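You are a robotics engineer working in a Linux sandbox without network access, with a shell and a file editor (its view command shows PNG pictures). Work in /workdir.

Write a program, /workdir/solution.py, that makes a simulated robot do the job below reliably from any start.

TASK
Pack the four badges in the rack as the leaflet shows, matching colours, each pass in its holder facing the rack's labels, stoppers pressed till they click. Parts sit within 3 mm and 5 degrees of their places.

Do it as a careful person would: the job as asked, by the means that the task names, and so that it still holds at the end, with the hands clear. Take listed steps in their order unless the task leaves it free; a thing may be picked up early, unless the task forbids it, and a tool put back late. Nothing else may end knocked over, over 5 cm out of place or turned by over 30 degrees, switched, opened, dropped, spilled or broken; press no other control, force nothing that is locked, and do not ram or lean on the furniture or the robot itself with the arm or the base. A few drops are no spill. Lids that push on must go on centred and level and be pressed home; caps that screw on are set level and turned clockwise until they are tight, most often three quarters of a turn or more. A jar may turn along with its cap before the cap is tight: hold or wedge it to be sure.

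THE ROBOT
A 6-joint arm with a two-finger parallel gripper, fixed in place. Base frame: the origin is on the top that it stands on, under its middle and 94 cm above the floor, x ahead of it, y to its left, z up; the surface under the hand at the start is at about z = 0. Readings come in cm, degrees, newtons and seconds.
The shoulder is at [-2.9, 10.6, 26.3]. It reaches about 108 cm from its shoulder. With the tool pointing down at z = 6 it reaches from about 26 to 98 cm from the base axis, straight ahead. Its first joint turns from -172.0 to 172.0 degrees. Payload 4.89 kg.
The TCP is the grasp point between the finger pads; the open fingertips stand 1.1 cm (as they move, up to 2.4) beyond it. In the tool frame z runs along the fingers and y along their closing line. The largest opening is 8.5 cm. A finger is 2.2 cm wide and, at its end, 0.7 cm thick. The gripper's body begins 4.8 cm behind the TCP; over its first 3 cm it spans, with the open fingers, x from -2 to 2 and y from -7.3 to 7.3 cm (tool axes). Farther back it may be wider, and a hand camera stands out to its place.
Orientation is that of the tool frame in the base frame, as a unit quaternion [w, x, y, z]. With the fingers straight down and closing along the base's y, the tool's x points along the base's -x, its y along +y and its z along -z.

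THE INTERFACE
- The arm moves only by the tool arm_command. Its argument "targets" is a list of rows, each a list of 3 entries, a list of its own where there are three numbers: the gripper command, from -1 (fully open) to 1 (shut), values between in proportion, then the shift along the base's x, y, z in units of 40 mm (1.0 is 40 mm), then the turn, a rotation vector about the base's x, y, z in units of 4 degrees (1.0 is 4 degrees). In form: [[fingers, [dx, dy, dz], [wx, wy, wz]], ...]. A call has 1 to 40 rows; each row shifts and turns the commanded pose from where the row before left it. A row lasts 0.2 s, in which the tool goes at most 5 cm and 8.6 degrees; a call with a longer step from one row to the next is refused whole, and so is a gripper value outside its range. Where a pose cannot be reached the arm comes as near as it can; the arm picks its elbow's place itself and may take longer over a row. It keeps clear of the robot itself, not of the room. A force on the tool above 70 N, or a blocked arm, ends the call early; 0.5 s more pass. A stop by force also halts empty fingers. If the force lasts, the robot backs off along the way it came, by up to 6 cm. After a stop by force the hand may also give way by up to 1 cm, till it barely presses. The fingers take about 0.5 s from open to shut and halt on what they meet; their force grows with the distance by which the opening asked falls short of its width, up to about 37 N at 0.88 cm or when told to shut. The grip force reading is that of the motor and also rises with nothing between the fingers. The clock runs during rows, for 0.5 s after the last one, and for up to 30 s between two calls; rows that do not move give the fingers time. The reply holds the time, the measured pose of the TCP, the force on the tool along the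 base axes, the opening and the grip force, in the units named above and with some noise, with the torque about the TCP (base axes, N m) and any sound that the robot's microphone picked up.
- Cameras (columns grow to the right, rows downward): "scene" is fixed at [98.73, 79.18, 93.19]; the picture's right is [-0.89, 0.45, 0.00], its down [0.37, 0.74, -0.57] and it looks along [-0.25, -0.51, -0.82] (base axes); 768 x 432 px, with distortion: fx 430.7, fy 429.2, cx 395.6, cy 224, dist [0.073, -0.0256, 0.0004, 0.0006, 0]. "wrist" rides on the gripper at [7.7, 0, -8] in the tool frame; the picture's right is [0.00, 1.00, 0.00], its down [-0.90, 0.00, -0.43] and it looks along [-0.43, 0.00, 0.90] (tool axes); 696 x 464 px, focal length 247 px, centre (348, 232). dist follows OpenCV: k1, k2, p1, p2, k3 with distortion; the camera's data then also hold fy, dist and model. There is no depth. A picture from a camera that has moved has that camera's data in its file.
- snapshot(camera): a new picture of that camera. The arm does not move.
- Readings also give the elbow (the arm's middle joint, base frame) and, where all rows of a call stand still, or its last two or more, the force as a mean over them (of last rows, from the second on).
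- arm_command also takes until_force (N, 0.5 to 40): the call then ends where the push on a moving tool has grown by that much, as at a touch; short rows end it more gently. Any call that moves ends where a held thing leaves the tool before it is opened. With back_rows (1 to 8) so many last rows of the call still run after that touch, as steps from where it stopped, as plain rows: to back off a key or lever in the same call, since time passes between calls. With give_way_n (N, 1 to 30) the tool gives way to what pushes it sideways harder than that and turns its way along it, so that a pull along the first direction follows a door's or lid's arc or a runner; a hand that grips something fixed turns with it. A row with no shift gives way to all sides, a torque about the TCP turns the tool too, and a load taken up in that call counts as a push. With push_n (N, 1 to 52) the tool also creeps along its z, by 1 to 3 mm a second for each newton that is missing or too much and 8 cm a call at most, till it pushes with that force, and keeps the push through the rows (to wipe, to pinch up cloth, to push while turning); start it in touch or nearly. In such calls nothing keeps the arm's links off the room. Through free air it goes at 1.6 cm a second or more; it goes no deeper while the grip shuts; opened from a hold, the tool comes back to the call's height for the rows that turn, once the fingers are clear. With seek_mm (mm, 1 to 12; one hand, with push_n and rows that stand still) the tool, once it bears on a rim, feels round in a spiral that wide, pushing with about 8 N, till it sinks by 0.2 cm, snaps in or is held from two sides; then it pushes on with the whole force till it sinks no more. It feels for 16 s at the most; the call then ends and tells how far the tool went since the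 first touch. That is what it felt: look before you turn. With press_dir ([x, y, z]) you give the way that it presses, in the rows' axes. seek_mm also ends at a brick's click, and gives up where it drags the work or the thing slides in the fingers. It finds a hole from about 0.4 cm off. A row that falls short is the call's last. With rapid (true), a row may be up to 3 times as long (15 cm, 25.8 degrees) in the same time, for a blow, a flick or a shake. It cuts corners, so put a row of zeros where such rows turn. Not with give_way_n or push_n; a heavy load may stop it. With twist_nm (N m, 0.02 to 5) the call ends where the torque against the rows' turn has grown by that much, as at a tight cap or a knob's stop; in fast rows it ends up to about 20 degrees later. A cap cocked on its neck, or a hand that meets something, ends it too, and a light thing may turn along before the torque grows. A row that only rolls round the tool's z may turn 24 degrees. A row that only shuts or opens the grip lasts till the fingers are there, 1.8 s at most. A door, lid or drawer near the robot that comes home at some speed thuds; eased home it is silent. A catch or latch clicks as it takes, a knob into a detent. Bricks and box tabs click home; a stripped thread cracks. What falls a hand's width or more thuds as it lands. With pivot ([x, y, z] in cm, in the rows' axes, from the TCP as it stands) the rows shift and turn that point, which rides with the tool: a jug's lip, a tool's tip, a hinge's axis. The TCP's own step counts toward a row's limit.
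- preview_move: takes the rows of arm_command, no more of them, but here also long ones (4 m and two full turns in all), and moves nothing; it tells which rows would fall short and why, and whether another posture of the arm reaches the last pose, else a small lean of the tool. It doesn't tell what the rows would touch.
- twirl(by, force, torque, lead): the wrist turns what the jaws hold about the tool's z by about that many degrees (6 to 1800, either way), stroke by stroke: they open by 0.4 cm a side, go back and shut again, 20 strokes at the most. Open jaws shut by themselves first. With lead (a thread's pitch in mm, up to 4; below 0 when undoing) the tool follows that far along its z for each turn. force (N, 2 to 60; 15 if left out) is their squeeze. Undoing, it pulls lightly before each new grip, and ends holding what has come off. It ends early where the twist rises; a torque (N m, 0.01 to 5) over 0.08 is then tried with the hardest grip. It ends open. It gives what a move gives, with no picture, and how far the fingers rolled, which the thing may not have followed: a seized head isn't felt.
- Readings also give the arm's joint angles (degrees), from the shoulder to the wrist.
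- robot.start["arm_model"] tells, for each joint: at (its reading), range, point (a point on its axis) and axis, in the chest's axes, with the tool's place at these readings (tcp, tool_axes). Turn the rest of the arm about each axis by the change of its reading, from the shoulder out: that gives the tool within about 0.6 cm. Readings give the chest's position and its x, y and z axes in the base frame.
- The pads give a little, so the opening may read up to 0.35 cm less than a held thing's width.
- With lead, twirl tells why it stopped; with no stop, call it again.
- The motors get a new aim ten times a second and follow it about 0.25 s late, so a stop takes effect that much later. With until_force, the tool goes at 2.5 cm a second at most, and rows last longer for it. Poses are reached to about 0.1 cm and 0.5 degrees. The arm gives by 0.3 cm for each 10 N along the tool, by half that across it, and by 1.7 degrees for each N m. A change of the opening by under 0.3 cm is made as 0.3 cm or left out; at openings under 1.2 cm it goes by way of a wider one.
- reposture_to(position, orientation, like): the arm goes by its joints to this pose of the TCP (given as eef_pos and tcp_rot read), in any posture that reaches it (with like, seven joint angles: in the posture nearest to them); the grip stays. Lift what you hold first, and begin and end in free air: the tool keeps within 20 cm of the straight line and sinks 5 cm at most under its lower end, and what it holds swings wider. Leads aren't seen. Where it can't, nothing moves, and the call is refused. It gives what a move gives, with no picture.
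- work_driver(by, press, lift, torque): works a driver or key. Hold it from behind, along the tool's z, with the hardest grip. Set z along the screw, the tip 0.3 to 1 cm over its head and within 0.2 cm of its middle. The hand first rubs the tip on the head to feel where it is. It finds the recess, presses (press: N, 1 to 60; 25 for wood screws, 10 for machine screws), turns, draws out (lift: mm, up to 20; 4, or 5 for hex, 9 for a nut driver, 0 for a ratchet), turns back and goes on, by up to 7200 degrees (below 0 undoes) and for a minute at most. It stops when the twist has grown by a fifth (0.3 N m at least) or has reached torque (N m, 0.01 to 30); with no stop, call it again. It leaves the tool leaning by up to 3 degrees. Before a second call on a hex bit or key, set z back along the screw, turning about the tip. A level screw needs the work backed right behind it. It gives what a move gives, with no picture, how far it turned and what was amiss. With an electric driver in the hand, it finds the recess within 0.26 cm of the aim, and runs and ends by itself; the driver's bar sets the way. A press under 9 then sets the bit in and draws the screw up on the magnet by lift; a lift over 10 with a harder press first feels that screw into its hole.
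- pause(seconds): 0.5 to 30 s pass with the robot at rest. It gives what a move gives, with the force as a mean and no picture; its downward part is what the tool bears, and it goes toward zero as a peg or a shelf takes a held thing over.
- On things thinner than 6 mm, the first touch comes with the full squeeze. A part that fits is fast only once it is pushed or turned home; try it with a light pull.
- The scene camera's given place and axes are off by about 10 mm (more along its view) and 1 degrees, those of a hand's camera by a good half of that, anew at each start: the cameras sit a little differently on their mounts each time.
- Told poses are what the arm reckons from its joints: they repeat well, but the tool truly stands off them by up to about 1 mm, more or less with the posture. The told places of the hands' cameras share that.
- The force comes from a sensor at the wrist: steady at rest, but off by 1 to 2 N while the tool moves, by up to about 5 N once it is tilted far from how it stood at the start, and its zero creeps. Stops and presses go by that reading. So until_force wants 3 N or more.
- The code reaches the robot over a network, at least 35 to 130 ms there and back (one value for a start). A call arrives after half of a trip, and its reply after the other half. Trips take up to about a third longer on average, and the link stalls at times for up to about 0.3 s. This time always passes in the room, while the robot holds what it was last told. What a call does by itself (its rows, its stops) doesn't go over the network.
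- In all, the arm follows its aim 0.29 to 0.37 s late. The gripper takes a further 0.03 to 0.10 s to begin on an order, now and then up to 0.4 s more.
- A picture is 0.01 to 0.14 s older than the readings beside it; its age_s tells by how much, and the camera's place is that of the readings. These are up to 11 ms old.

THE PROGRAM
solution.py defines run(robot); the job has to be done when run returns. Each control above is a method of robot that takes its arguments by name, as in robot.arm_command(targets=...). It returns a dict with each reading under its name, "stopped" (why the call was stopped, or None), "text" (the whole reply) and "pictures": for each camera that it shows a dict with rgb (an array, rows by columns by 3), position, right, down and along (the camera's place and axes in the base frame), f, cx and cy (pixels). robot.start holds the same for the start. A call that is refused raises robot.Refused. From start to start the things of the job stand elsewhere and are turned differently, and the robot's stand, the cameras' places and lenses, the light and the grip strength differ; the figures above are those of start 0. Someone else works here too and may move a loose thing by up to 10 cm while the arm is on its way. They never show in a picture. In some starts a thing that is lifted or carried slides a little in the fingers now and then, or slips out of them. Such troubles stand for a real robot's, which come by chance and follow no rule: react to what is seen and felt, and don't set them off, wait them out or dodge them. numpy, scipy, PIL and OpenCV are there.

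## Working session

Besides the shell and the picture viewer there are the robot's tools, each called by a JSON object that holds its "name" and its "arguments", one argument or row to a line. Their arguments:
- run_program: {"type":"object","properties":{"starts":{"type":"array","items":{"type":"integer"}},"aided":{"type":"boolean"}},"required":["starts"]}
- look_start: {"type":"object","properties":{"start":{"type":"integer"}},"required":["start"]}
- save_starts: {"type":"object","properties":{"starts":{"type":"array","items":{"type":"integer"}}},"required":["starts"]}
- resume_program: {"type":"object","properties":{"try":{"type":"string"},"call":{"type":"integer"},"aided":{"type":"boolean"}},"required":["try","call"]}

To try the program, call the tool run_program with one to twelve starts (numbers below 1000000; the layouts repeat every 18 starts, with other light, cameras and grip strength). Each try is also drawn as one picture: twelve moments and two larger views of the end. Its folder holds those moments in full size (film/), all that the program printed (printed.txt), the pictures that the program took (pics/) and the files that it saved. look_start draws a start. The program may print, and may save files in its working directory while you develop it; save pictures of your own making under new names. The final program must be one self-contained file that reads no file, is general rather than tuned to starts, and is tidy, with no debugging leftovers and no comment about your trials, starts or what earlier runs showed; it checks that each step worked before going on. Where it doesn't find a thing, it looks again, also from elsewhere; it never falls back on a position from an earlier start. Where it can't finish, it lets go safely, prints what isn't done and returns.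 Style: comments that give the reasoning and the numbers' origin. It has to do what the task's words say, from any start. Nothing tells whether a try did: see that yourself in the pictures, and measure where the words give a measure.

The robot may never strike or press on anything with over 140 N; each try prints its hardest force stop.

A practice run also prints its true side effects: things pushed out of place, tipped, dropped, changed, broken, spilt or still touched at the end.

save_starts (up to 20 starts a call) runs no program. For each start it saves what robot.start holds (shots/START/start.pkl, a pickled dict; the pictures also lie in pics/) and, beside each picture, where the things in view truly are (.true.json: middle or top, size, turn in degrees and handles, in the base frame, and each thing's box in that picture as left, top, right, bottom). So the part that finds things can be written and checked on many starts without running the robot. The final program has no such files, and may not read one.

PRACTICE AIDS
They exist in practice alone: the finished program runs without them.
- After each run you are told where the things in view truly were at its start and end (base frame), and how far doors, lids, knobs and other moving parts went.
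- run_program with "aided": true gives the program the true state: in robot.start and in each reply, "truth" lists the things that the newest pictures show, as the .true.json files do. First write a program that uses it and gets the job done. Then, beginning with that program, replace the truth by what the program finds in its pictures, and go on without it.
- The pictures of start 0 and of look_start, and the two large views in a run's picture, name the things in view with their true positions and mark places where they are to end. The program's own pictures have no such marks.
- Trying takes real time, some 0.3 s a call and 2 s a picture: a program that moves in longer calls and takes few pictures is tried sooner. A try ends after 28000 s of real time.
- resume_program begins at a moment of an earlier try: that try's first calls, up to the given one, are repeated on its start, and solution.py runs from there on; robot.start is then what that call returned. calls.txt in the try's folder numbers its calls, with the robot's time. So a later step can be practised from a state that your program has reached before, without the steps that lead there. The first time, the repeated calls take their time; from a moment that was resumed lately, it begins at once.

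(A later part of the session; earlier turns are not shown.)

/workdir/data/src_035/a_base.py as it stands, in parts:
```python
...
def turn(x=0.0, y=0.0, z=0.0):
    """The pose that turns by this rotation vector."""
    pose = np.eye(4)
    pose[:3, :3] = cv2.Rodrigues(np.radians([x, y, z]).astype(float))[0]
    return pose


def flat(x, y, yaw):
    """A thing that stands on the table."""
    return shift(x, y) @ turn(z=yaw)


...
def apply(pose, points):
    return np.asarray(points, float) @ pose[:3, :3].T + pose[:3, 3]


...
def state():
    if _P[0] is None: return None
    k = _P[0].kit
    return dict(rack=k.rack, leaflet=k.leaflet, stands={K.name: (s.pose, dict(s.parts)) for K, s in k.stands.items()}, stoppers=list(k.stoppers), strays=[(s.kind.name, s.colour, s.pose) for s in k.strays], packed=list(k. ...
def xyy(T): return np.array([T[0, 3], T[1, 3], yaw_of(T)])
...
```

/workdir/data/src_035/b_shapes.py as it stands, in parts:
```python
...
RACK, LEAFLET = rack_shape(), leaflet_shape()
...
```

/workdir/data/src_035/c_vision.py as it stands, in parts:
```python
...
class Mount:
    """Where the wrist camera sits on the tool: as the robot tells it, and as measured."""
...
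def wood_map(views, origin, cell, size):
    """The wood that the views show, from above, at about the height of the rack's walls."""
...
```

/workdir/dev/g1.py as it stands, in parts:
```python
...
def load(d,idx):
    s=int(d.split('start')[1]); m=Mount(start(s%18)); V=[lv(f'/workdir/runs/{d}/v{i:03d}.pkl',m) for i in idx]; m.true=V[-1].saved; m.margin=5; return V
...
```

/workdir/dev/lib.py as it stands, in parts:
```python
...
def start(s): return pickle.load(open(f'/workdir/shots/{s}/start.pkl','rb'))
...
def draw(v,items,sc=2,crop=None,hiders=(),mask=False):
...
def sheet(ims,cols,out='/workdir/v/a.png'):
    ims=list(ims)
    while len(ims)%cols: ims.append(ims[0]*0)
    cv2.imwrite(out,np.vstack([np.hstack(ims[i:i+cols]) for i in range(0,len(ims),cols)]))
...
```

{"name": "run_program", "arguments": {
  "starts": [54,55,56,57,58,59,60,61,62,63,64,65]
}}

```text
start 54: the program ran to its end; ended at 11 s after 7 calls; force stops 0; side effects: none; picture: runs/036_start54/film.png
truly, at the start (base frame, cm): clear badge sleeve middle [78.4, -9.5, 6.8], turned 91.0 degrees; orange lanyard bundle middle [62.5, 59.4, 6.2], turned 97.0 degrees; visitor pass middle [71.5, 48.5, 5.3], turned 87.0 degrees; clear badge sleeve middle [78.1, 1.1, 6.8], turned 91.0 degrees; black lanyard bundle middle [70.9, 60.4, 6.2], turned 97.0 degrees; staff pass middle [65.5, 48.8, 5.3], turned 87.0 degrees; clear badge sleeve middle [70.8, -9.7, 6.8], turned 91.0 degrees; blue lanyard bundle middle [61.4, 69.0, 6.2], turned 97.0 degrees; contractor pass middle [71.1, 40.9, 5.3], turned 87.0 degrees; clear badge sleeve middle [70.5, 0.9, 6.8], turned 91.0 degrees; green lanyard bundle middle [69.8, 69.9, 6.2], turned 97.0 degrees; press pass middle [65.3,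 41.2, 5.3], turned 87.0 degrees; sleeve stopper middle [58.9, 48.8, 0.9], turned -118.0 degrees; sleeve stopper middle [52.9, 3.4, 0.9], turned 103.0 degrees; sleeve stopper middle [60.2, 23.7, 0.9], turned -83.0 degrees; sleeve stopper middle [70.1, 18.6, 0.9], turned 31.0 degrees
truly, at the end (base frame, cm): clear badge sleeve middle [78.4, -9.5, 6.8], turned 91.0 degrees; orange lanyard bundle middle [62.5, 59.4, 6.2], turned 97.0 degrees; visitor pass middle [71.5, 48.5, 5.3], turned 87.0 degrees; clear badge sleeve middle [78.1, 1.1, 6.8], turned 91.0 degrees; black lanyard bundle middle [70.9, 60.4, 6.2], turned 97.0 degrees; staff pass middle [65.5, 48.8, 5.3], turned 87.0 degrees; clear badge sleeve middle [70.8, -9.7, 6.8], turned 91.0 degrees; blue lanyard bundle middle [61.4, 69.0, 6.2], turned 97.0 degrees; contractor pass middle [71.1, 40.9, 5.3], turned 87.0 degrees; clear badge sleeve middle [70.5, 0.9, 6.8], turned 91.0 degrees; green lanyard bundle middle [69.8, 69.9, 6.2], turned 97.0 degrees; press pass middle [65.3, 41.2, 5.3], turned 87.0 degrees; sleeve stopper middle [58.9, 48.8, 0.9], turned -118.0 degrees; sleeve stopper middle [52.9, 3.4, 0.9], turned 103.0 degrees; sleeve stopper middle [60.2, 23.7, 0.9], turned -83.0 degrees; sleeve stopper middle [70.1, 18.6, 0.9], turned 31.0 degrees

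start 55: the program ran to its end; ended at 10 s after 7 calls; force stops 0; side effects: none; picture: runs/036_start55/film.png
truly, at the start (base frame, cm): clear badge sleeve middle [69.7, -20.5, 6.8], turned 64.0 degrees; orange lanyard bundle middle [82.3, 47.5, 6.2], turned 96.0 degrees; visitor pass middle [65.9, 25.2, 5.3], turned 89.0 degrees; clear badge sleeve middle [74.4, -11.0, 6.8], turned 64.0 degrees; black lanyard bundle middle [90.6, 48.5, 6.2], turned 96.0 degrees; staff pass middle [59.9, 25.3, 5.3], turned 89.0 degrees; clear badge sleeve middle [62.9, -17.1, 6.8], turned 64.0 degrees; blue lanyard bundle middle [81.2, 57.1, 6.2], turned 96.0 degrees; contractor pass middle [65.7, 17.6, 5.3], turned 89.0 degrees; clear badge sleeve middle [67.6, -7.6, 6.8], turned 64.0 degrees; green lanyard bundle middle [89.5, 58.0, 6.2], turned 96.0 degrees; press pass middle [60.0, 17.7, 5.3], turned 89.0 degrees; sleeve stopper middle [77.1, 16.9, 0.9], turned -115.0 degrees; sleeve stopper middle [95.2, 7.3, 0.9], turned -112.0 degrees; sleeve stopper middle [63.7, 5.3, 0.9], turned -82.0 degrees; sleeve stopper middle [74.9, 5.2, 0.9], turned 33.0 degrees
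truly, at the end (base frame, cm): clear badge sleeve middle [69.7, -20.5, 6.8], turned 64.0 degrees; orange lanyard bundle middle [82.3, 47.5, 6.2], turned 96.0 degrees; visitor pass middle [65.9, 25.2, 5.3], turned 89.0 degrees; clear badge sleeve middle [74.4, -11.0, 6.8], turned 64.0 degrees; black lanyard bundle middle [90.6, 48.5, 6.2], turned 96.0 degrees; staff pass middle [59.9, 25.3, 5.3], turned 89.0 degrees; clear badge sleeve middle [62.9, -17.1, 6.8], turned 64.0 degrees; blue lanyard bundle middle [81.2, 57.1, 6.2], turned 96.0 degrees; contractor pass middle [65.7, 17.6, 5.3], turned 89.0 degrees; clear badge sleeve middle [67.6, -7.6, 6.8], turned 64.0 degrees; green lanyard bundle middle [89.5, 58.0, 6.2], turned 96.0 degrees; press pass middle [60.0, 17.7, 5.3], turned 89.0 degrees; sleeve stopper middle [77.1, 16.9, 0.9], turned -115.0 degrees; sleeve stopper middle [95.2, 7.3, 0.9], turned -112.0 degrees; sleeve stopper middle [63.7, 5.3, 0.9], turned -82.0 degrees; sleeve stopper middle [74.9, 5.2, 0.9], turned 33.0 degrees

start 56: the program ran to its end; ended at 11 s after 7 calls; force stops 0; side effects: none; picture: runs/036_start56/film.png
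truly, at the start (base frame, cm): clear badge sleeve middle [103.5, 6.9, 6.8], turned 115.0 degrees; orange lanyard bundle middle [52.4, 59.2, 6.2], turned 155.0 degrees; visitor pass middle [59.7, 40.2, 5.3], turned 136.0 degrees; clear badge sleeve middle [99.0, 16.5, 6.8], turned 115.0 degrees; black lanyard bundle middle [56.0, 66.7, 6.2], turned 155.0 degrees; staff pass middle [55.5, 35.9, 5.3], turned 136.0 degrees; clear badge sleeve middle [96.7, 3.7, 6.8], turned 115.0 degrees; blue lanyard bundle middle [43.7, 63.3, 6.2], turned 155.0 degrees; contractor pass middle [65.1, 34.9, 5.3], turned 136.0 degrees; clear badge sleeve middle [92.2, 13.3, 6.8], turned 115.0 degrees; green lanyard bundle middle [47.3, 70.9, 6.2], turned 155.0 degrees; press pass middle [61.1, 30.8, 5.3], turned 136.0 degrees; sleeve stopper middle [73.4, 12.1, 0.9], turned -94.0 degrees; sleeve stopper middle [79.2, 2.3, 0.9], turned 41.0 degrees; sleeve stopper middle [68.9, 25.9, 0.9], turned -173.0 degrees; sleeve stopper middle [60.9, 17.9, 0.9], turned -20.0 degrees
truly, at the end (base frame, cm): clear badge sleeve middle [103.5, 6.9, 6.8], turned 115.0 degrees; orange lanyard bundle middle [52.4, 59.2, 6.2], turned 155.0 degrees; visitor pass middle [59.7, 40.2, 5.3], turned 136.0 degrees; clear badge sleeve middle [99.0, 16.5, 6.8], turned 115.0 degrees; black lanyard bundle middle [56.0, 66.7, 6.2], turned 155.0 degrees; staff pass middle [55.5, 35.9, 5.3], turned 136.0 degrees; clear badge sleeve middle [96.7, 3.7, 6.8], turned 115.0 degrees; blue lanyard bundle middle [43.7, 63.3, 6.2], turned 155.0 degrees; contractor pass middle [65.1, 34.9, 5.3], turned 136.0 degrees; clear badge sleeve middle [92.2, 13.3, 6.8], turned 115.0 degrees; green lanyard bundle middle [47.3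, 70.9, 6.2], turned 155.0 degrees; press pass middle [61.1, 30.8, 5.3], turned 136.0 degrees; sleeve stopper middle [73.4, 12.1, 0.9], turned -94.0 degrees; sleeve stopper middle [79.2, 2.3, 0.9], turned 41.0 degrees; sleeve stopper middle [68.9, 25.9, 0.9], turned -173.0 degrees; sleeve stopper middle [60.9, 17.9, 0.9], turned -20.0 degrees

start 57: the program ran to its end; ended at 11 s after 7 calls; force stops 0; side effects: none; picture: runs/036_start57/film.png
truly, at the start (base frame, cm): clear badge sleeve middle [68.7, -61.6, 6.8], turned 106.0 degrees; orange lanyard bundle middle [64.1, 8.4, 6.2], turned 91.0 degrees; visitor pass middle [65.6, -2.4, 5.3], turned 87.0 degrees; clear badge sleeve middle [65.8, -51.4, 6.8], turned 106.0 degrees; black lanyard bundle middle [72.5, 8.6, 6.2], turned 91.0 degrees; staff pass middle [59.6, -2.1, 5.3], turned 87.0 degrees; clear badge sleeve middle [61.4, -63.7, 6.8], turned 106.0 degrees; blue lanyard bundle middle [63.8, 18.0, 6.2], turned 91.0 degrees; contractor pass middle [65.2, -10.0, 5.3], turned 87.0 degrees; clear badge sleeve middle [58.4, -53.5, 6.8], turned 106.0 degrees; green lanyard bundle middle [72.2, 18.2, 6.2], turned 91.0 degrees; press pass middle [59.5, -9.7, 5.3], turned 87.0 degrees; sleeve stopper middle [64.0, -33.9, 0.9], turned 0.0 degrees; sleeve stopper middle [50.5, -12.5, 0.9], turned -29.0 degrees; sleeve stopper middle [52.1, -21.5, 0.9], turned -59.0 degrees; sleeve stopper middle [83.4, -66.8, 0.9], turned -179.0 degrees
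truly, at the end (base frame, cm): clear badge sleeve middle [68.7, -61.6, 6.8], turned 106.0 degrees; orange lanyard bundle middle [64.1, 8.4, 6.2], turned 91.0 degrees; visitor pass middle [65.6, -2.4, 5.3], turned 87.0 degrees; clear badge sleeve middle [65.8, -51.4, 6.8], turned 106.0 degrees; black lanyard bundle middle [72.5, 8.6, 6.2], turned 91.0 degrees; staff pass middle [59.6, -2.1, 5.3], turned 87.0 degrees; clear badge sleeve middle [61.4, -63.7, 6.8], turned 106.0 degrees; blue lanyard bundle middle [63.8, 18.0, 6.2], turned 91.0 degrees; contractor pass middle [65.2, -10.0, 5.3], turned 87.0 degrees; clear badge sleeve middle [58.4, -53.5, 6.8], turned 106.0 degrees; green lanyard bundle middle [72.2, 18.2, 6.2], turned 91.0 degrees; press pass middle [59.5, -9.7, 5.3], turned 87.0 degrees; sleeve stopper middle [64.0, -33.9, 0.9], turned 0.0 degrees; sleeve stopper middle [50.5, -12.5, 0.9], turned -29.0 degrees; sleeve stopper middle [52.1, -21.5, 0.9], turned -59.0 degrees; sleeve stopper middle [83.4, -66.8, 0.9], turned -179.0 degrees

start 58: the program ran to its end; ended at 10 s after 7 calls; force stops 0; side effects: none; picture: runs/036_start58/film.png
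truly, at the start (base frame, cm): clear badge sleeve middle [92.2, -14.4, 6.8], turned 157.0 degrees; orange lanyard bundle middle [15.7, -40.4, 6.2], turned 166.0 degrees; visitor pass middle [27.7, -32.0, 5.3], turned -180.0 degrees; clear badge sleeve middle [82.4, -10.2, 6.8], turned 157.0 degrees; black lanyard bundle middle [17.8, -32.2, 6.2], turned 166.0 degrees; staff pass middle [27.7, -38.0, 5.3], turned -180.0 degrees; clear badge sleeve middle [89.2, -21.4, 6.8], turned 157.0 degrees; blue lanyard bundle middle [6.4, -38.0, 6.2], turned 166.0 degrees; contractor pass middle [35.3, -32.0, 5.3], turned -180.0 degrees; clear badge sleeve middle [79.4, -17.2, 6.8], turned 157.0 degrees; green lanyard bundle middle [8.5, -29.8, 6.2], turned 166.0 degrees; press pass middle [35.3, -37.8, 5.3], turned -180.0 degrees; sleeve stopper middle [59.7, -36.2, 0.9], turned -20.0 degrees; sleeve stopper middle [85.1, -37.8, 0.9], turned 131.0 degrees; sleeve stopper middle [72.6, -34.6, 0.9], turned 36.0 degrees; sleeve stopper middle [48.8, -32.9, 0.9], turned -12.0 degrees
truly, at the end (base frame, cm): clear badge sleeve middle [92.2, -14.4, 6.8], turned 157.0 degrees; orange lanyard bundle middle [15.7, -40.4, 6.2], turned 166.0 degrees; visitor pass middle [27.7, -32.0, 5.3], turned -180.0 degrees; clear badge sleeve middle [82.4, -10.2, 6.8], turned 157.0 degrees; black lanyard bundle middle [17.8, -32.2, 6.2], turned 166.0 degrees; staff pass middle [27.7, -38.0, 5.3], turned -180.0 degrees; clear badge sleeve middle [89.2, -21.4, 6.8], turned 157.0 degrees; blue lanyard bundle middle [6.4, -38.0, 6.2], turned 166.0 degrees; contractor pass middle [35.3, -32.0, 5.3], turned -180.0 degrees; clear badge sleeve middle [79.4, -17.2, 6.8], turned 157.0 degrees; green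 lanyard bundle middle [8.5, -29.8, 6.2], turned 166.0 degrees; press pass middle [35.3, -37.8, 5.3], turned -180.0 degrees; sleeve stopper middle [59.7, -36.2, 0.9], turned -20.0 degrees; sleeve stopper middle [85.1, -37.8, 0.9], turned 131.0 degrees; sleeve stopper middle [72.6, -34.6, 0.9], turned 36.0 degrees; sleeve stopper middle [48.8, -32.9, 0.9], turned -12.0 degrees

start 59: the program ran to its end; ended at 13 s after 7 calls; force stops 0; side effects: none; picture: runs/036_start59/film.png
truly, at the start (base frame, cm): clear badge sleeve middle [64.8, -58.4, 6.8], turned 70.0 degrees; orange lanyard bundle middle [98.3, 4.7, 6.2], turned 74.0 degrees; visitor pass middle [89.8, -3.8, 5.3], turned 64.0 degrees; clear badge sleeve middle [68.4, -48.5, 6.8], turned 70.0 degrees; black lanyard bundle middle [106.4, 2.4, 6.2], turned 74.0 degrees; staff pass middle [84.4, -1.2, 5.3], turned 64.0 degrees; clear badge sleeve middle [57.6, -55.8, 6.8], turned 70.0 degrees; blue lanyard bundle middle [100.9, 13.9, 6.2], turned 74.0 degrees; contractor pass middle [86.5, -10.6, 5.3], turned 64.0 degrees; clear badge sleeve middle [61.2, -45.9, 6.8], turned 70.0 degrees; green lanyard bundle middle [109.0, 11.7, 6.2], turned 74.0 degrees; press pass middle [81.3, -8.1, 5.3], turned 64.0 degrees; sleeve stopper middle [59.8, -17.9, 0.9], turned 83.0 degrees; sleeve stopper middle [44.9, -31.2, 0.9], turned 59.0 degrees; sleeve stopper middle [77.0, 1.1, 0.9], turned -122.0 degrees; sleeve stopper middle [72.6, -15.7, 0.9], turned -175.0 degrees
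truly, at the end (base frame, cm): clear badge sleeve middle [64.8, -58.4, 6.8], turned 70.0 degrees; orange lanyard bundle middle [98.3, 4.7, 6.2], turned 74.0 degrees; visitor pass middle [89.8, -3.8, 5.3], turned 64.0 degrees; clear badge sleeve middle [68.4, -48.5, 6.8], turned 70.0 degrees; black lanyard bundle middle [106.4, 2.4, 6.2], turned 74.0 degrees; staff pass middle [84.4, -1.2, 5.3], turned 64.0 degrees; clear badge sleeve middle [57.6, -55.8, 6.8], turned 70.0 degrees; blue lanyard bundle middle [100.9, 13.9, 6.2], turned 74.0 degrees; contractor pass middle [86.5, -10.6, 5.3], turned 64.0 degrees; clear badge sleeve middle [61.2, -45.9, 6.8], turned 70.0 degrees; green lanyard bundle middle [109.0, 11.7, 6.2], turned 74.0 degrees; press pass middle [81.3, -8.1, 5.3], turned 64.0 degrees; sleeve stopper middle [59.8, -17.9, 0.9], turned 83.0 degrees; sleeve stopper middle [44.9, -31.2, 0.9], turned 59.0 degrees; sleeve stopper middle [77.0, 1.1, 0.9], turned -122.0 degrees; sleeve stopper middle [72.6, -15.7, 0.9], turned -175.0 degrees

start 60: the program ran to its end; ended at 10 s after 7 calls; force stops 0; side effects: none; picture: runs/036_start60/film.png
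truly, at the start (base frame, cm): clear badge sleeve middle [73.0, -14.2, 6.8], turned 90.0 degrees; orange lanyard bundle middle [66.4, 54.5, 6.2], turned 103.0 degrees; visitor pass middle [58.6, 38.8, 5.3], turned 54.0 degrees; clear badge sleeve middle [73.0, -3.6, 6.8], turned 90.0 degrees; black lanyard bundle middle [74.6, 56.4, 6.2], turned 103.0 degrees; staff pass middle [53.7, 42.2, 5.3], turned 54.0 degrees; clear badge sleeve middle [65.4, -14.2, 6.8], turned 90.0 degrees; blue lanyard bundle middle [64.3, 63.9, 6.2], turned 103.0 degrees; contractor pass middle [54.2, 32.6, 5.3], turned 54.0 degrees; clear badge sleeve middle [65.4, -3.6, 6.8], turned 90.0 degrees; green lanyard bundle middle [72.5, 65.7, 6.2], turned 103.0 degrees; press pass middle [49.5, 35.9, 5.3], turned 54.0 degrees; sleeve stopper middle [60.3, 22.1, 0.9], turned 128.0 degrees; sleeve stopper middle [54.3, -7.9, 0.9], turned 3.0 degrees; sleeve stopper middle [50.7, 4.8, 0.9], turned -92.0 degrees; sleeve stopper middle [90.0, -4.3, 0.9], turned 38.0 degrees
truly, at the end (base frame, cm): clear badge sleeve middle [73.0, -14.2, 6.8], turned 90.0 degrees; orange lanyard bundle middle [66.4, 54.5, 6.2], turned 103.0 degrees; visitor pass middle [58.6, 38.8, 5.3], turned 54.0 degrees; clear badge sleeve middle [73.0, -3.6, 6.8], turned 90.0 degrees; black lanyard bundle middle [74.6, 56.4, 6.2], turned 103.0 degrees; staff pass middle [53.7, 42.2, 5.3], turned 54.0 degrees; clear badge sleeve middle [65.4, -14.2, 6.8], turned 90.0 degrees; blue lanyard bundle middle [64.3, 63.9, 6.2], turned 103.0 degrees; contractor pass middle [54.2, 32.6, 5.3], turned 54.0 degrees; clear badge sleeve middle [65.4, -3.6, 6.8], turned 90.0 degrees; green lanyard bundle middle [72.5, 65.7, 6.2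], turned 103.0 degrees; press pass middle [49.5, 35.9, 5.3], turned 54.0 degrees; sleeve stopper middle [60.3, 22.1, 0.9], turned 128.0 degrees; sleeve stopper middle [54.3, -7.9, 0.9], turned 3.0 degrees; sleeve stopper middle [50.7, 4.8, 0.9], turned -92.0 degrees; sleeve stopper middle [90.0, -4.3, 0.9], turned 38.0 degrees

start 61: the program ran to its end; ended at 10 s after 7 calls; force stops 0; side effects: none; picture: runs/036_start61/film.png
truly, at the start (base frame, cm): clear badge sleeve middle [100.0, 10.1, 6.8], turned 121.0 degrees; orange lanyard bundle middle [52.5, 66.6, 6.2], turned 130.0 degrees; visitor pass middle [47.6, 46.7, 5.3], turned 149.0 degrees; clear badge sleeve middle [94.5, 19.2, 6.8], turned 121.0 degrees; black lanyard bundle middle [58.9, 71.9, 6.2], turned 130.0 degrees; staff pass middle [44.6, 41.6, 5.3], turned 149.0 degrees; clear badge sleeve middle [93.5, 6.2, 6.8], turned 121.0 degrees; blue lanyard bundle middle [46.3, 74.0, 6.2], turned 130.0 degrees; contractor pass middle [54.2, 42.8, 5.3], turned 149.0 degrees; clear badge sleeve middle [88.0, 15.3, 6.8], turned 121.0 degrees; green lanyard bundle middle [52.8, 79.3, 6.2], turned 130.0 degrees; press pass middle [51.2, 37.9, 5.3], turned 149.0 degrees; sleeve stopper middle [67.7, 22.2, 0.9], turned 81.0 degrees; sleeve stopper middle [63.7, 31.2, 0.9], turned -84.0 degrees; sleeve stopper middle [78.9, 22.5, 0.9], turned -120.0 degrees; sleeve stopper middle [98.4, 42.3, 0.9], turned 50.0 degrees
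truly, at the end (base frame, cm): clear badge sleeve middle [100.0, 10.1, 6.8], turned 121.0 degrees; orange lanyard bundle middle [52.5, 66.6, 6.2], turned 130.0 degrees; visitor pass middle [47.6, 46.7, 5.3], turned 149.0 degrees; clear badge sleeve middle [94.5, 19.2, 6.8], turned 121.0 degrees; black lanyard bundle middle [58.9, 71.9, 6.2], turned 130.0 degrees; staff pass middle [44.6, 41.6, 5.3], turned 149.0 degrees; clear badge sleeve middle [93.5, 6.2, 6.8], turned 121.0 degrees; blue lanyard bundle middle [46.3, 74.0, 6.2], turned 130.0 degrees; contractor pass middle [54.2, 42.8, 5.3], turned 149.0 degrees; clear badge sleeve middle [88.0, 15.3, 6.8], turned 121.0 degrees; green lanyard bundle middle [52.8, 79.3, 6.2], turned 130.0 degrees; press pass middle [51.2, 37.9, 5.3], turned 149.0 degrees; sleeve stopper middle [67.7, 22.2, 0.9], turned 81.0 degrees; sleeve stopper middle [63.7, 31.2, 0.9], turned -84.0 degrees; sleeve stopper middle [78.9, 22.5, 0.9], turned -120.0 degrees; sleeve stopper middle [98.4, 42.3, 0.9], turned 50.0 degrees

start 62: the program ran to its end; ended at 11 s after 7 calls; force stops 0; side effects: none; picture: runs/036_start62/film.png
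truly, at the start (base frame, cm): clear badge sleeve middle [78.0, -22.3, 6.8], turned 84.0 degrees; orange lanyard bundle middle [67.3, 50.5, 6.2], turned 77.0 degrees; visitor pass middle [74.5, 36.1, 5.3], turned 99.0 degrees; clear badge sleeve middle [79.1, -11.8, 6.8], turned 84.0 degrees; black lanyard bundle middle [75.5, 48.6, 6.2], turned 77.0 degrees; staff pass middle [68.6, 35.1, 5.3], turned 99.0 degrees; clear badge sleeve middle [70.4, -21.5, 6.8], turned 84.0 degrees; blue lanyard bundle middle [69.5, 59.9, 6.2], turned 77.0 degrees; contractor pass middle [75.7, 28.6, 5.3], turned 99.0 degrees; clear badge sleeve middle [71.5, -11.0, 6.8], turned 84.0 degrees; green lanyard bundle middle [77.7, 58.0, 6.2], turned 77.0 degrees; press pass middle [70.0, 27.7, 5.3], turned 99.0 degrees; sleeve stopper middle [61.1, 4.5, 0.9], turned 159.0 degrees; sleeve stopper middle [62.7, -5.2, 0.9], turned -111.0 degrees; sleeve stopper middle [91.4, -19.4, 0.9], turned 81.0 degrees; sleeve stopper middle [60.3, 19.3, 0.9], turned 74.0 degrees
truly, at the end (base frame, cm): clear badge sleeve middle [78.0, -22.3, 6.8], turned 84.0 degrees; orange lanyard bundle middle [67.3, 50.5, 6.2], turned 77.0 degrees; visitor pass middle [74.5, 36.1, 5.3], turned 99.0 degrees; clear badge sleeve middle [79.1, -11.8, 6.8], turned 84.0 degrees; black lanyard bundle middle [75.5, 48.6, 6.2], turned 77.0 degrees; staff pass middle [68.6, 35.1, 5.3], turned 99.0 degrees; clear badge sleeve middle [70.4, -21.5, 6.8], turned 84.0 degrees; blue lanyard bundle middle [69.5, 59.9, 6.2], turned 77.0 degrees; contractor pass middle [75.7, 28.6, 5.3], turned 99.0 degrees; clear badge sleeve middle [71.5, -11.0, 6.8], turned 84.0 degrees; green lanyard bundle middle [77.7, 58.0, 6.2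], turned 77.0 degrees; press pass middle [70.0, 27.7, 5.3], turned 99.0 degrees; sleeve stopper middle [61.1, 4.5, 0.9], turned 159.0 degrees; sleeve stopper middle [62.7, -5.2, 0.9], turned -111.0 degrees; sleeve stopper middle [91.4, -19.4, 0.9], turned 81.0 degrees; sleeve stopper middle [60.3, 19.3, 0.9], turned 74.0 degrees

start 63: the program ran to its end; ended at 11 s after 7 calls; force stops 0; side effects: none; picture: runs/036_start63/film.png
truly, at the start (base frame, cm): clear badge sleeve middle [58.1, -57.8, 6.8], turned 64.0 degrees; orange lanyard bundle middle [100.7, -2.1, 6.2], turned 63.0 degrees; visitor pass middle [87.0, -4.7, 5.3], turned 35.0 degrees; clear badge sleeve middle [62.8, -48.3, 6.8], turned 64.0 degrees; black lanyard bundle middle [108.2, -5.9, 6.2], turned 63.0 degrees; staff pass middle [83.5, 0.3, 5.3], turned 35.0 degrees; clear badge sleeve middle [51.3, -54.4, 6.8], turned 64.0 degrees; blue lanyard bundle middle [105.0, 6.5, 6.2], turned 63.0 degrees; contractor pass middle [80.7, -9.0, 5.3], turned 35.0 degrees; clear badge sleeve middle [56.0, -44.9, 6.8], turned 64.0 degrees; green lanyard bundle middle [112.5, 2.7, 6.2], turned 63.0 degrees; press pass middle [77.4, -4.3, 5.3], turned 35.0 degrees; sleeve stopper middle [75.6, 2.6, 0.9], turned -151.0 degrees; sleeve stopper middle [55.4, -22.2, 0.9], turned -83.0 degrees; sleeve stopper middle [47.0, -30.6, 0.9], turned -162.0 degrees; sleeve stopper middle [60.1, -10.1, 0.9], turned -22.0 degrees
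truly, at the end (base frame, cm): clear badge sleeve middle [58.1, -57.8, 6.8], turned 64.0 degrees; orange lanyard bundle middle [100.7, -2.1, 6.2], turned 63.0 degrees; visitor pass middle [87.0, -4.7, 5.3], turned 35.0 degrees; clear badge sleeve middle [62.8, -48.3, 6.8], turned 64.0 degrees; black lanyard bundle middle [108.2, -5.9, 6.2], turned 63.0 degrees; staff pass middle [83.5, 0.3, 5.3], turned 35.0 degrees; clear badge sleeve middle [51.3, -54.4, 6.8], turned 64.0 degrees; blue lanyard bundle middle [105.0, 6.5, 6.2], turned 63.0 degrees; contractor pass middle [80.7, -9.0, 5.3], turned 35.0 degrees; clear badge sleeve middle [56.0, -44.9, 6.8], turned 64.0 degrees; green lanyard bundle middle [112.5, 2.7, 6.2], turned 63.0 degrees; press pass middle [77.4, -4.3, 5.3], turned 35.0 degrees; sleeve stopper middle [75.6, 2.6, 0.9], turned -151.0 degrees; sleeve stopper middle [55.4, -22.2, 0.9], turned -83.0 degrees; sleeve stopper middle [47.0, -30.6, 0.9], turned -162.0 degrees; sleeve stopper middle [60.1, -10.1, 0.9], turned -22.0 degrees

start 64: the program ran to its end; ended at 11 s after 7 calls; force stops 0; side effects: none; picture: runs/036_start64/film.png
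truly, at the start (base frame, cm): clear badge sleeve middle [69.7, -20.5, 6.8], turned 85.0 degrees; orange lanyard bundle middle [69.2, 54.2, 6.2], turned 55.0 degrees; visitor pass middle [58.8, 37.6, 5.3], turned 126.0 degrees; clear badge sleeve middle [70.7, -10.0, 6.8], turned 85.0 degrees; black lanyard bundle middle [76.1, 49.4, 6.2], turned 55.0 degrees; staff pass middle [53.9, 34.1, 5.3], turned 126.0 degrees; clear badge sleeve middle [62.1, -19.8, 6.8], turned 85.0 degrees; blue lanyard bundle middle [74.7, 62.1, 6.2], turned 55.0 degrees; contractor pass middle [63.2, 31.4, 5.3], turned 126.0 degrees; clear badge sleeve middle [63.1, -9.3, 6.8], turned 85.0 degrees; green lanyard bundle middle [81.6, 57.2, 6.2], turned 55.0 degrees; press pass middle [58.6, 28.1, 5.3], turned 126.0 degrees; sleeve stopper middle [58.3, 17.2, 0.9], turned 161.0 degrees; sleeve stopper middle [71.0, 15.2, 0.9], turned -171.0 degrees; sleeve stopper middle [54.2, -1.2, 0.9], turned -114.0 degrees; sleeve stopper middle [64.8, 1.7, 0.9], turned 129.0 degrees
truly, at the end (base frame, cm): clear badge sleeve middle [69.7, -20.5, 6.8], turned 85.0 degrees; orange lanyard bundle middle [69.2, 54.2, 6.2], turned 55.0 degrees; visitor pass middle [58.8, 37.6, 5.3], turned 126.0 degrees; clear badge sleeve middle [70.7, -10.0, 6.8], turned 85.0 degrees; black lanyard bundle middle [76.1, 49.4, 6.2], turned 55.0 degrees; staff pass middle [53.9, 34.1, 5.3], turned 126.0 degrees; clear badge sleeve middle [62.1, -19.8, 6.8], turned 85.0 degrees; blue lanyard bundle middle [74.7, 62.1, 6.2], turned 55.0 degrees; contractor pass middle [63.2, 31.4, 5.3], turned 126.0 degrees; clear badge sleeve middle [63.1, -9.3, 6.8], turned 85.0 degrees; green lanyard bundle middle [81.6, 57.2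, 6.2], turned 55.0 degrees; press pass middle [58.6, 28.1, 5.3], turned 126.0 degrees; sleeve stopper middle [58.3, 17.2, 0.9], turned 161.0 degrees; sleeve stopper middle [71.0, 15.2, 0.9], turned -171.0 degrees; sleeve stopper middle [54.2, -1.2, 0.9], turned -114.0 degrees; sleeve stopper middle [64.8, 1.7, 0.9], turned 129.0 degrees

start 65: the program ran to its end; ended at 13 s after 7 calls; force stops 0; side effects: none; picture: runs/036_start65/film.png
truly, at the start (base frame, cm): clear badge sleeve middle [46.9, -78.1, 6.8], turned 83.0 degrees; orange lanyard bundle middle [88.0, -11.7, 6.2], turned 14.0 degrees; visitor pass middle [82.3, -26.9, 5.3], turned 44.0 degrees; clear badge sleeve middle [48.2, -67.5, 6.8], turned 83.0 degrees; black lanyard bundle middle [90.0, -19.9, 6.2], turned 14.0 degrees; staff pass middle [78.1, -22.7, 5.3], turned 44.0 degrees; clear badge sleeve middle [39.4, -77.1, 6.8], turned 83.0 degrees; blue lanyard bundle middle [97.3, -9.4, 6.2], turned 14.0 degrees; contractor pass middle [76.9, -32.3, 5.3], turned 44.0 degrees; clear badge sleeve middle [40.7, -66.6, 6.8], turned 83.0 degrees; green lanyard bundle middle [99.4, -17.6, 6.2], turned 14.0 degrees; press pass middle [72.9, -28.2, 5.3], turned 44.0 degrees; sleeve stopper middle [67.7, -19.3, 0.9], turned -88.0 degrees; sleeve stopper middle [63.0, -31.5, 0.9], turned -54.0 degrees; sleeve stopper middle [57.5, -36.5, 0.9], turned -31.0 degrees; sleeve stopper middle [51.7, -47.7, 0.9], turned 120.0 degrees
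truly, at the end (base frame, cm): clear badge sleeve middle [46.9, -78.1, 6.8], turned 83.0 degrees; orange lanyard bundle middle [88.0, -11.7, 6.2], turned 14.0 degrees; visitor pass middle [82.3, -26.9, 5.3], turned 44.0 degrees; clear badge sleeve middle [48.2, -67.5, 6.8], turned 83.0 degrees; black lanyard bundle middle [90.0, -19.9, 6.2], turned 14.0 degrees; staff pass middle [78.1, -22.7, 5.3], turned 44.0 degrees; clear badge sleeve middle [39.4, -77.1, 6.8], turned 83.0 degrees; blue lanyard bundle middle [97.3, -9.4, 6.2], turned 14.0 degrees; contractor pass middle [76.9, -32.3, 5.3], turned 44.0 degrees; clear badge sleeve middle [40.7, -66.6, 6.8], turned 83.0 degrees; green lanyard bundle middle [99.4, -17.6, 6.2], turned 14.0 degrees; press pass middle [72.9, -28.2, 5.3], turned 44.0 degrees; sleeve stopper middle [67.7, -19.3, 0.9], turned -88.0 degrees; sleeve stopper middle [63.0, -31.5, 0.9], turned -54.0 degrees; sleeve stopper middle [57.5, -36.5, 0.9], turned -31.0 degrees; sleeve stopper middle [51.7, -47.7, 0.9], turned 120.0 degrees
```

```bash
cd /workdir/dev; cat > lf3.py <<'E'
from g1 import *
R=pickle.load(open('/workdir/data/states.pkl','rb'))
def ref(l):
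    P=[s['leaflet'] for _,s in R[l]]
    return P[0]
def gl(d):
    s=int(d.split('start')[1]); m=Mount(start(s%18)); return [lv(f'/workdir/runs/{d}/v{i:03d}.pkl',m) for i in range(3)], s%18
if __name__=='__main__':
    ims=[]
    for s in (54,55,56,57,58,59):
        V,l=gl(f'036_start{s}'); ims+=[cv2.resize(draw(v,[(LEAFLET,ref(l))],1),None,fx=0.7,fy=0.7) for v in V]
    sheet(ims[:12],3)
    for l in range(18): print(l,[xyy(s['leaflet']).round(1).tolist() for _,s in R[l]])
E
python lf3.py
```

```text
0 [[45.1, 39.6, -82.4], [45.2, 39.6, -82.5], [44.6, 39.4, -80.3]]
1 [[53.5, 20.2, -90.6], [53.4, 20.2, -90.5], [53.3, 20.7, -91.1], [53.3, 20.7, -91.1]]
2 [[51.3, 12.2, -45.7], [51.0, 12.4, -46.2], [51.0, 12.4, -46.2]]
3 [[43.3, -15.2, -88.3], [43.3, -14.9, -88.3]]
4 [[47.8, -47.6, -0.5], [47.9, -47.8, -1.1], [47.7, -47.7, -0.6]]
5 [[68.7, 2.0, -134.1], [68.6, 2.1, -133.6], [68.6, 2.1, -133.3]]
6 [[41.8, 32.0, -88.3], [41.7, 31.9, -88.6], [41.8, 32.0, -88.9]]
7 [[53.8, 18.3, -44.1]]
8 [[50.2, 21.3, -89.7], [50.5, 21.3, -90.1]]
9 [[54.3, -4.6, -139.8], [53.6, -5.3, -141.0]]
10 [[45.8, 10.5, -92.0], [45.8, 10.4, -92.2]]
11 [[51.3, -19.8, -137.4], [49.0, -20.8, -144.5]]
12 [[5.2, 48.8, -87.0], [73.5, 23.5, 90.0]]
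13 [[52.5, 19.3, -91.3]]
14 [[46.6, 15.2, -35.3], [46.7, 15.3, -35.2], [46.5, 15.3, -35.5]]
15 [[41.7, 25.7, -83.3]]
16 [[50.5, 13.7, -94.3]]
17 [[54.1, 36.3, -87.2]]
```

View /workdir/v/a.png

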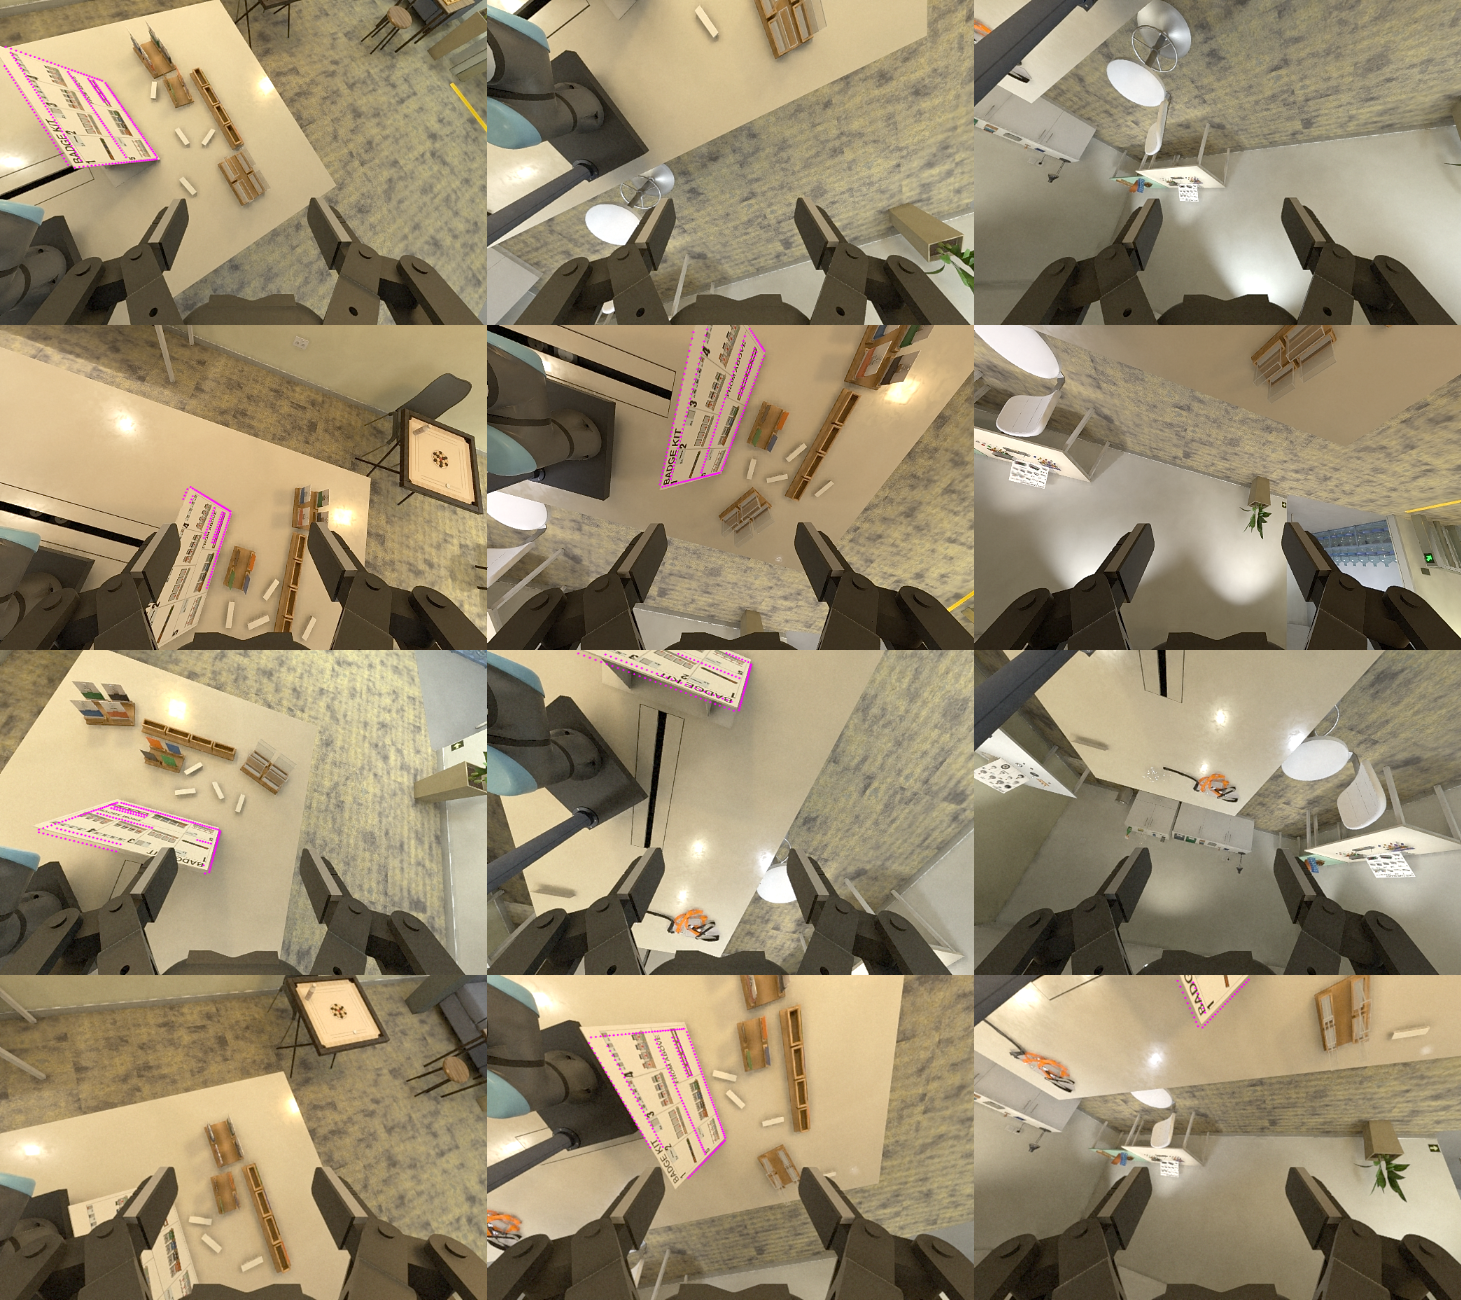

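```bash
cd /workdir/dev; cat > lf4.py <<'E'
from g1 import *
import multiprocessing as mp
def az(p): return np.degrees(np.arctan2(p[1],p[0]-6))
def rr(views):
    origin, cell = (-40, -110), 0.6
    wood = wood_map(views, origin, cell, (366, 260))
    y, x = np.mgrid[-43:44, -43:44] * cell
    best, pose = 0, None
    for yaw in range(0, 180, 3):
        along, across = np.abs(apply(turn(z=-yaw), np.dstack([x, y, 0 * x]))[..., :2]).transpose(2, 0, 1)
        bar = (along < 21) & (across < 2.2)
        ring = (along < 24) & (across < 7) & ((along > 22) | (across > 4.5))
        score = cv2.filter2D(wood, -1, (bar / bar.sum() - ring / ring.sum()).astype(np.float32))
        row, column = np.unravel_index(score.argmax(), score.shape)
        if score[row, column] > best:
            best, pose = score[row, column], flat(origin[0] + cell * column, origin[1] + cell * row, yaw)
    return best,pose
def raw(d):
    s=int(d.split('start')[1]); m=Mount(start(s%18)); V=[lv(f'/workdir/runs/{d}/v{i:03d}.pkl',m) for i in range(17)]
    S=sorted([v for v in V if v.tag=='survey'],key=lambda v:-az(v.tool[:3,3]))
    return S,[v for v in V if v.tag=='high'],[v for v in V if v.tag=='low'],V[-1]
def one(d):
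    cv2.setNumThreads(1)
    S,H,L,last=raw(d); T=last.state['rack']; out=f'{d} az {az(T[:3,3]):4.0f} '
    for n in range(1,8):
        s,p=rr(S[:n]); e=err(p,T); out+=f'{s:.2f}{"" if np.hypot(*e[:2])<3 and abs(e[2])<4 else "X" if np.hypot(*e[:2])>8 else "~"} '
        if az(S[n-1].tool[:3,3])<az(T[:3,3])+15 and '|' not in out: out+='| '
    return out
D=[d.split('/')[-1] for d in sorted(glob.glob('/workdir/runs/03[1-5]*'))]
if __name__=='__main__':
  with mp.Pool(2) as P:
    for o in P.imap(one,D): print(o)
E
time python lf4.py
```

```text
031_start20 az   30 0.90 0.88 0.94 | 0.92 0.92 0.92 0.92 
031_start23 az  -17 0.42X 0.45X 0.78 0.97 0.97 | 0.97 0.97 
031_start26 az   14 0.54X 0.89 0.96 0.97 | 0.97 0.97 0.97 
031_start27 az  -18 0.41X 0.76X 0.86 0.93 0.95 | 0.95 0.95 
031_start29 az  -34 0.35X 0.41X 0.71 0.75 0.92 | 0.93 0.93 
031_start31 az   21 0.62X 0.87 0.93 | 0.93 0.93 0.93 0.93 
032_start18 az   22 0.56X 0.85 0.93 | 0.94 0.94 0.94 0.94 
032_start19 az   14 0.75X 0.95 0.97 0.98 | 0.98 0.98 0.98 
032_start22 az  -27 0.64 0.63 0.71 0.90 0.95 | 0.96 0.96 
032_start24 az   20 0.63X 0.94 0.97 | 0.98 0.98 0.98 0.98 
032_start28 az   15 0.62X 0.98 1.00 | 1.00 1.00 1.00 1.00 
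032_start30 az   53 0.91~ 0.98 | 0.97 0.97 0.97 0.97 0.97 
032_start32 az   32 0.99 0.97 0.97 | 0.96 0.96 0.96 0.96 
032_start33 az   16 0.64X 0.99 1.00 | 0.98 0.98 0.98 0.98 
032_start34 az   14 0.63X 0.90 0.98 0.98 | 0.98 0.98 0.98 
032_start35 az   19 0.53X 0.92 0.95 | 0.96 0.96 0.96 0.96 
033_start36 az   22 0.54X 0.84 0.94 | 0.95 0.95 0.95 0.95 
033_start37 az   14 0.73X 0.96 0.97 0.98 | 0.98 0.98 0.98 
033_start39 az  -16 0.36X 0.58X 0.98 0.99 0.99 | 0.99 0.99 
033_start40 az  -27 0.63 0.63 0.72 0.88 0.94 | 0.96 0.96 
033_start42 az   20 0.63X 0.95 0.95 | 0.97 0.97 0.97 0.97 
033_start47 az  -34 0.36~ 0.37X 0.68 0.81 0.92 | 0.93 0.93 
033_start48 az   53 0.89~ 1.00 | 0.99 0.99 0.99 0.99 0.99 
033_start50 az   33 0.99 0.98 0.99 | 0.99 0.99 0.99 0.99 
034_start0 az   22 0.51X 0.83 0.93 | 0.94 0.94 0.94 0.94 
034_start1 az   14 0.69X 0.93 0.99 0.98 | 0.98 0.98 0.98 
034_start2 az   30 0.91 0.96 0.99 | 0.99 0.99 0.99 0.99 
034_start4 az  -27 0.62 0.61 0.65 0.86 0.92 | 0.94 0.94 
034_start5 az  -17 0.41X 0.43X 0.80 0.97 0.98 | 0.98 0.98 
034_start6 az   20 0.61X 0.95 0.97 | 0.99 0.99 0.99 0.99 
035_start1 az   14 0.70X 0.93 0.99 0.98 | 0.98 0.98 0.98 
035_start10 az   15 0.62X 0.98 1.00 | 1.00 1.00 1.00 1.00 
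035_start2 az   30 0.91 0.96 0.99 | 0.99 0.99 0.99 0.99 
035_start7 az   34 0.97 0.98 1.00 | 1.00 1.00 1.00 1.00 
035_start8 az   14 0.51X 0.89 0.97 0.97 | 0.97 0.97 0.97 
real	1m12.264s
user	2m15.107s
sys	0m1.181s
```

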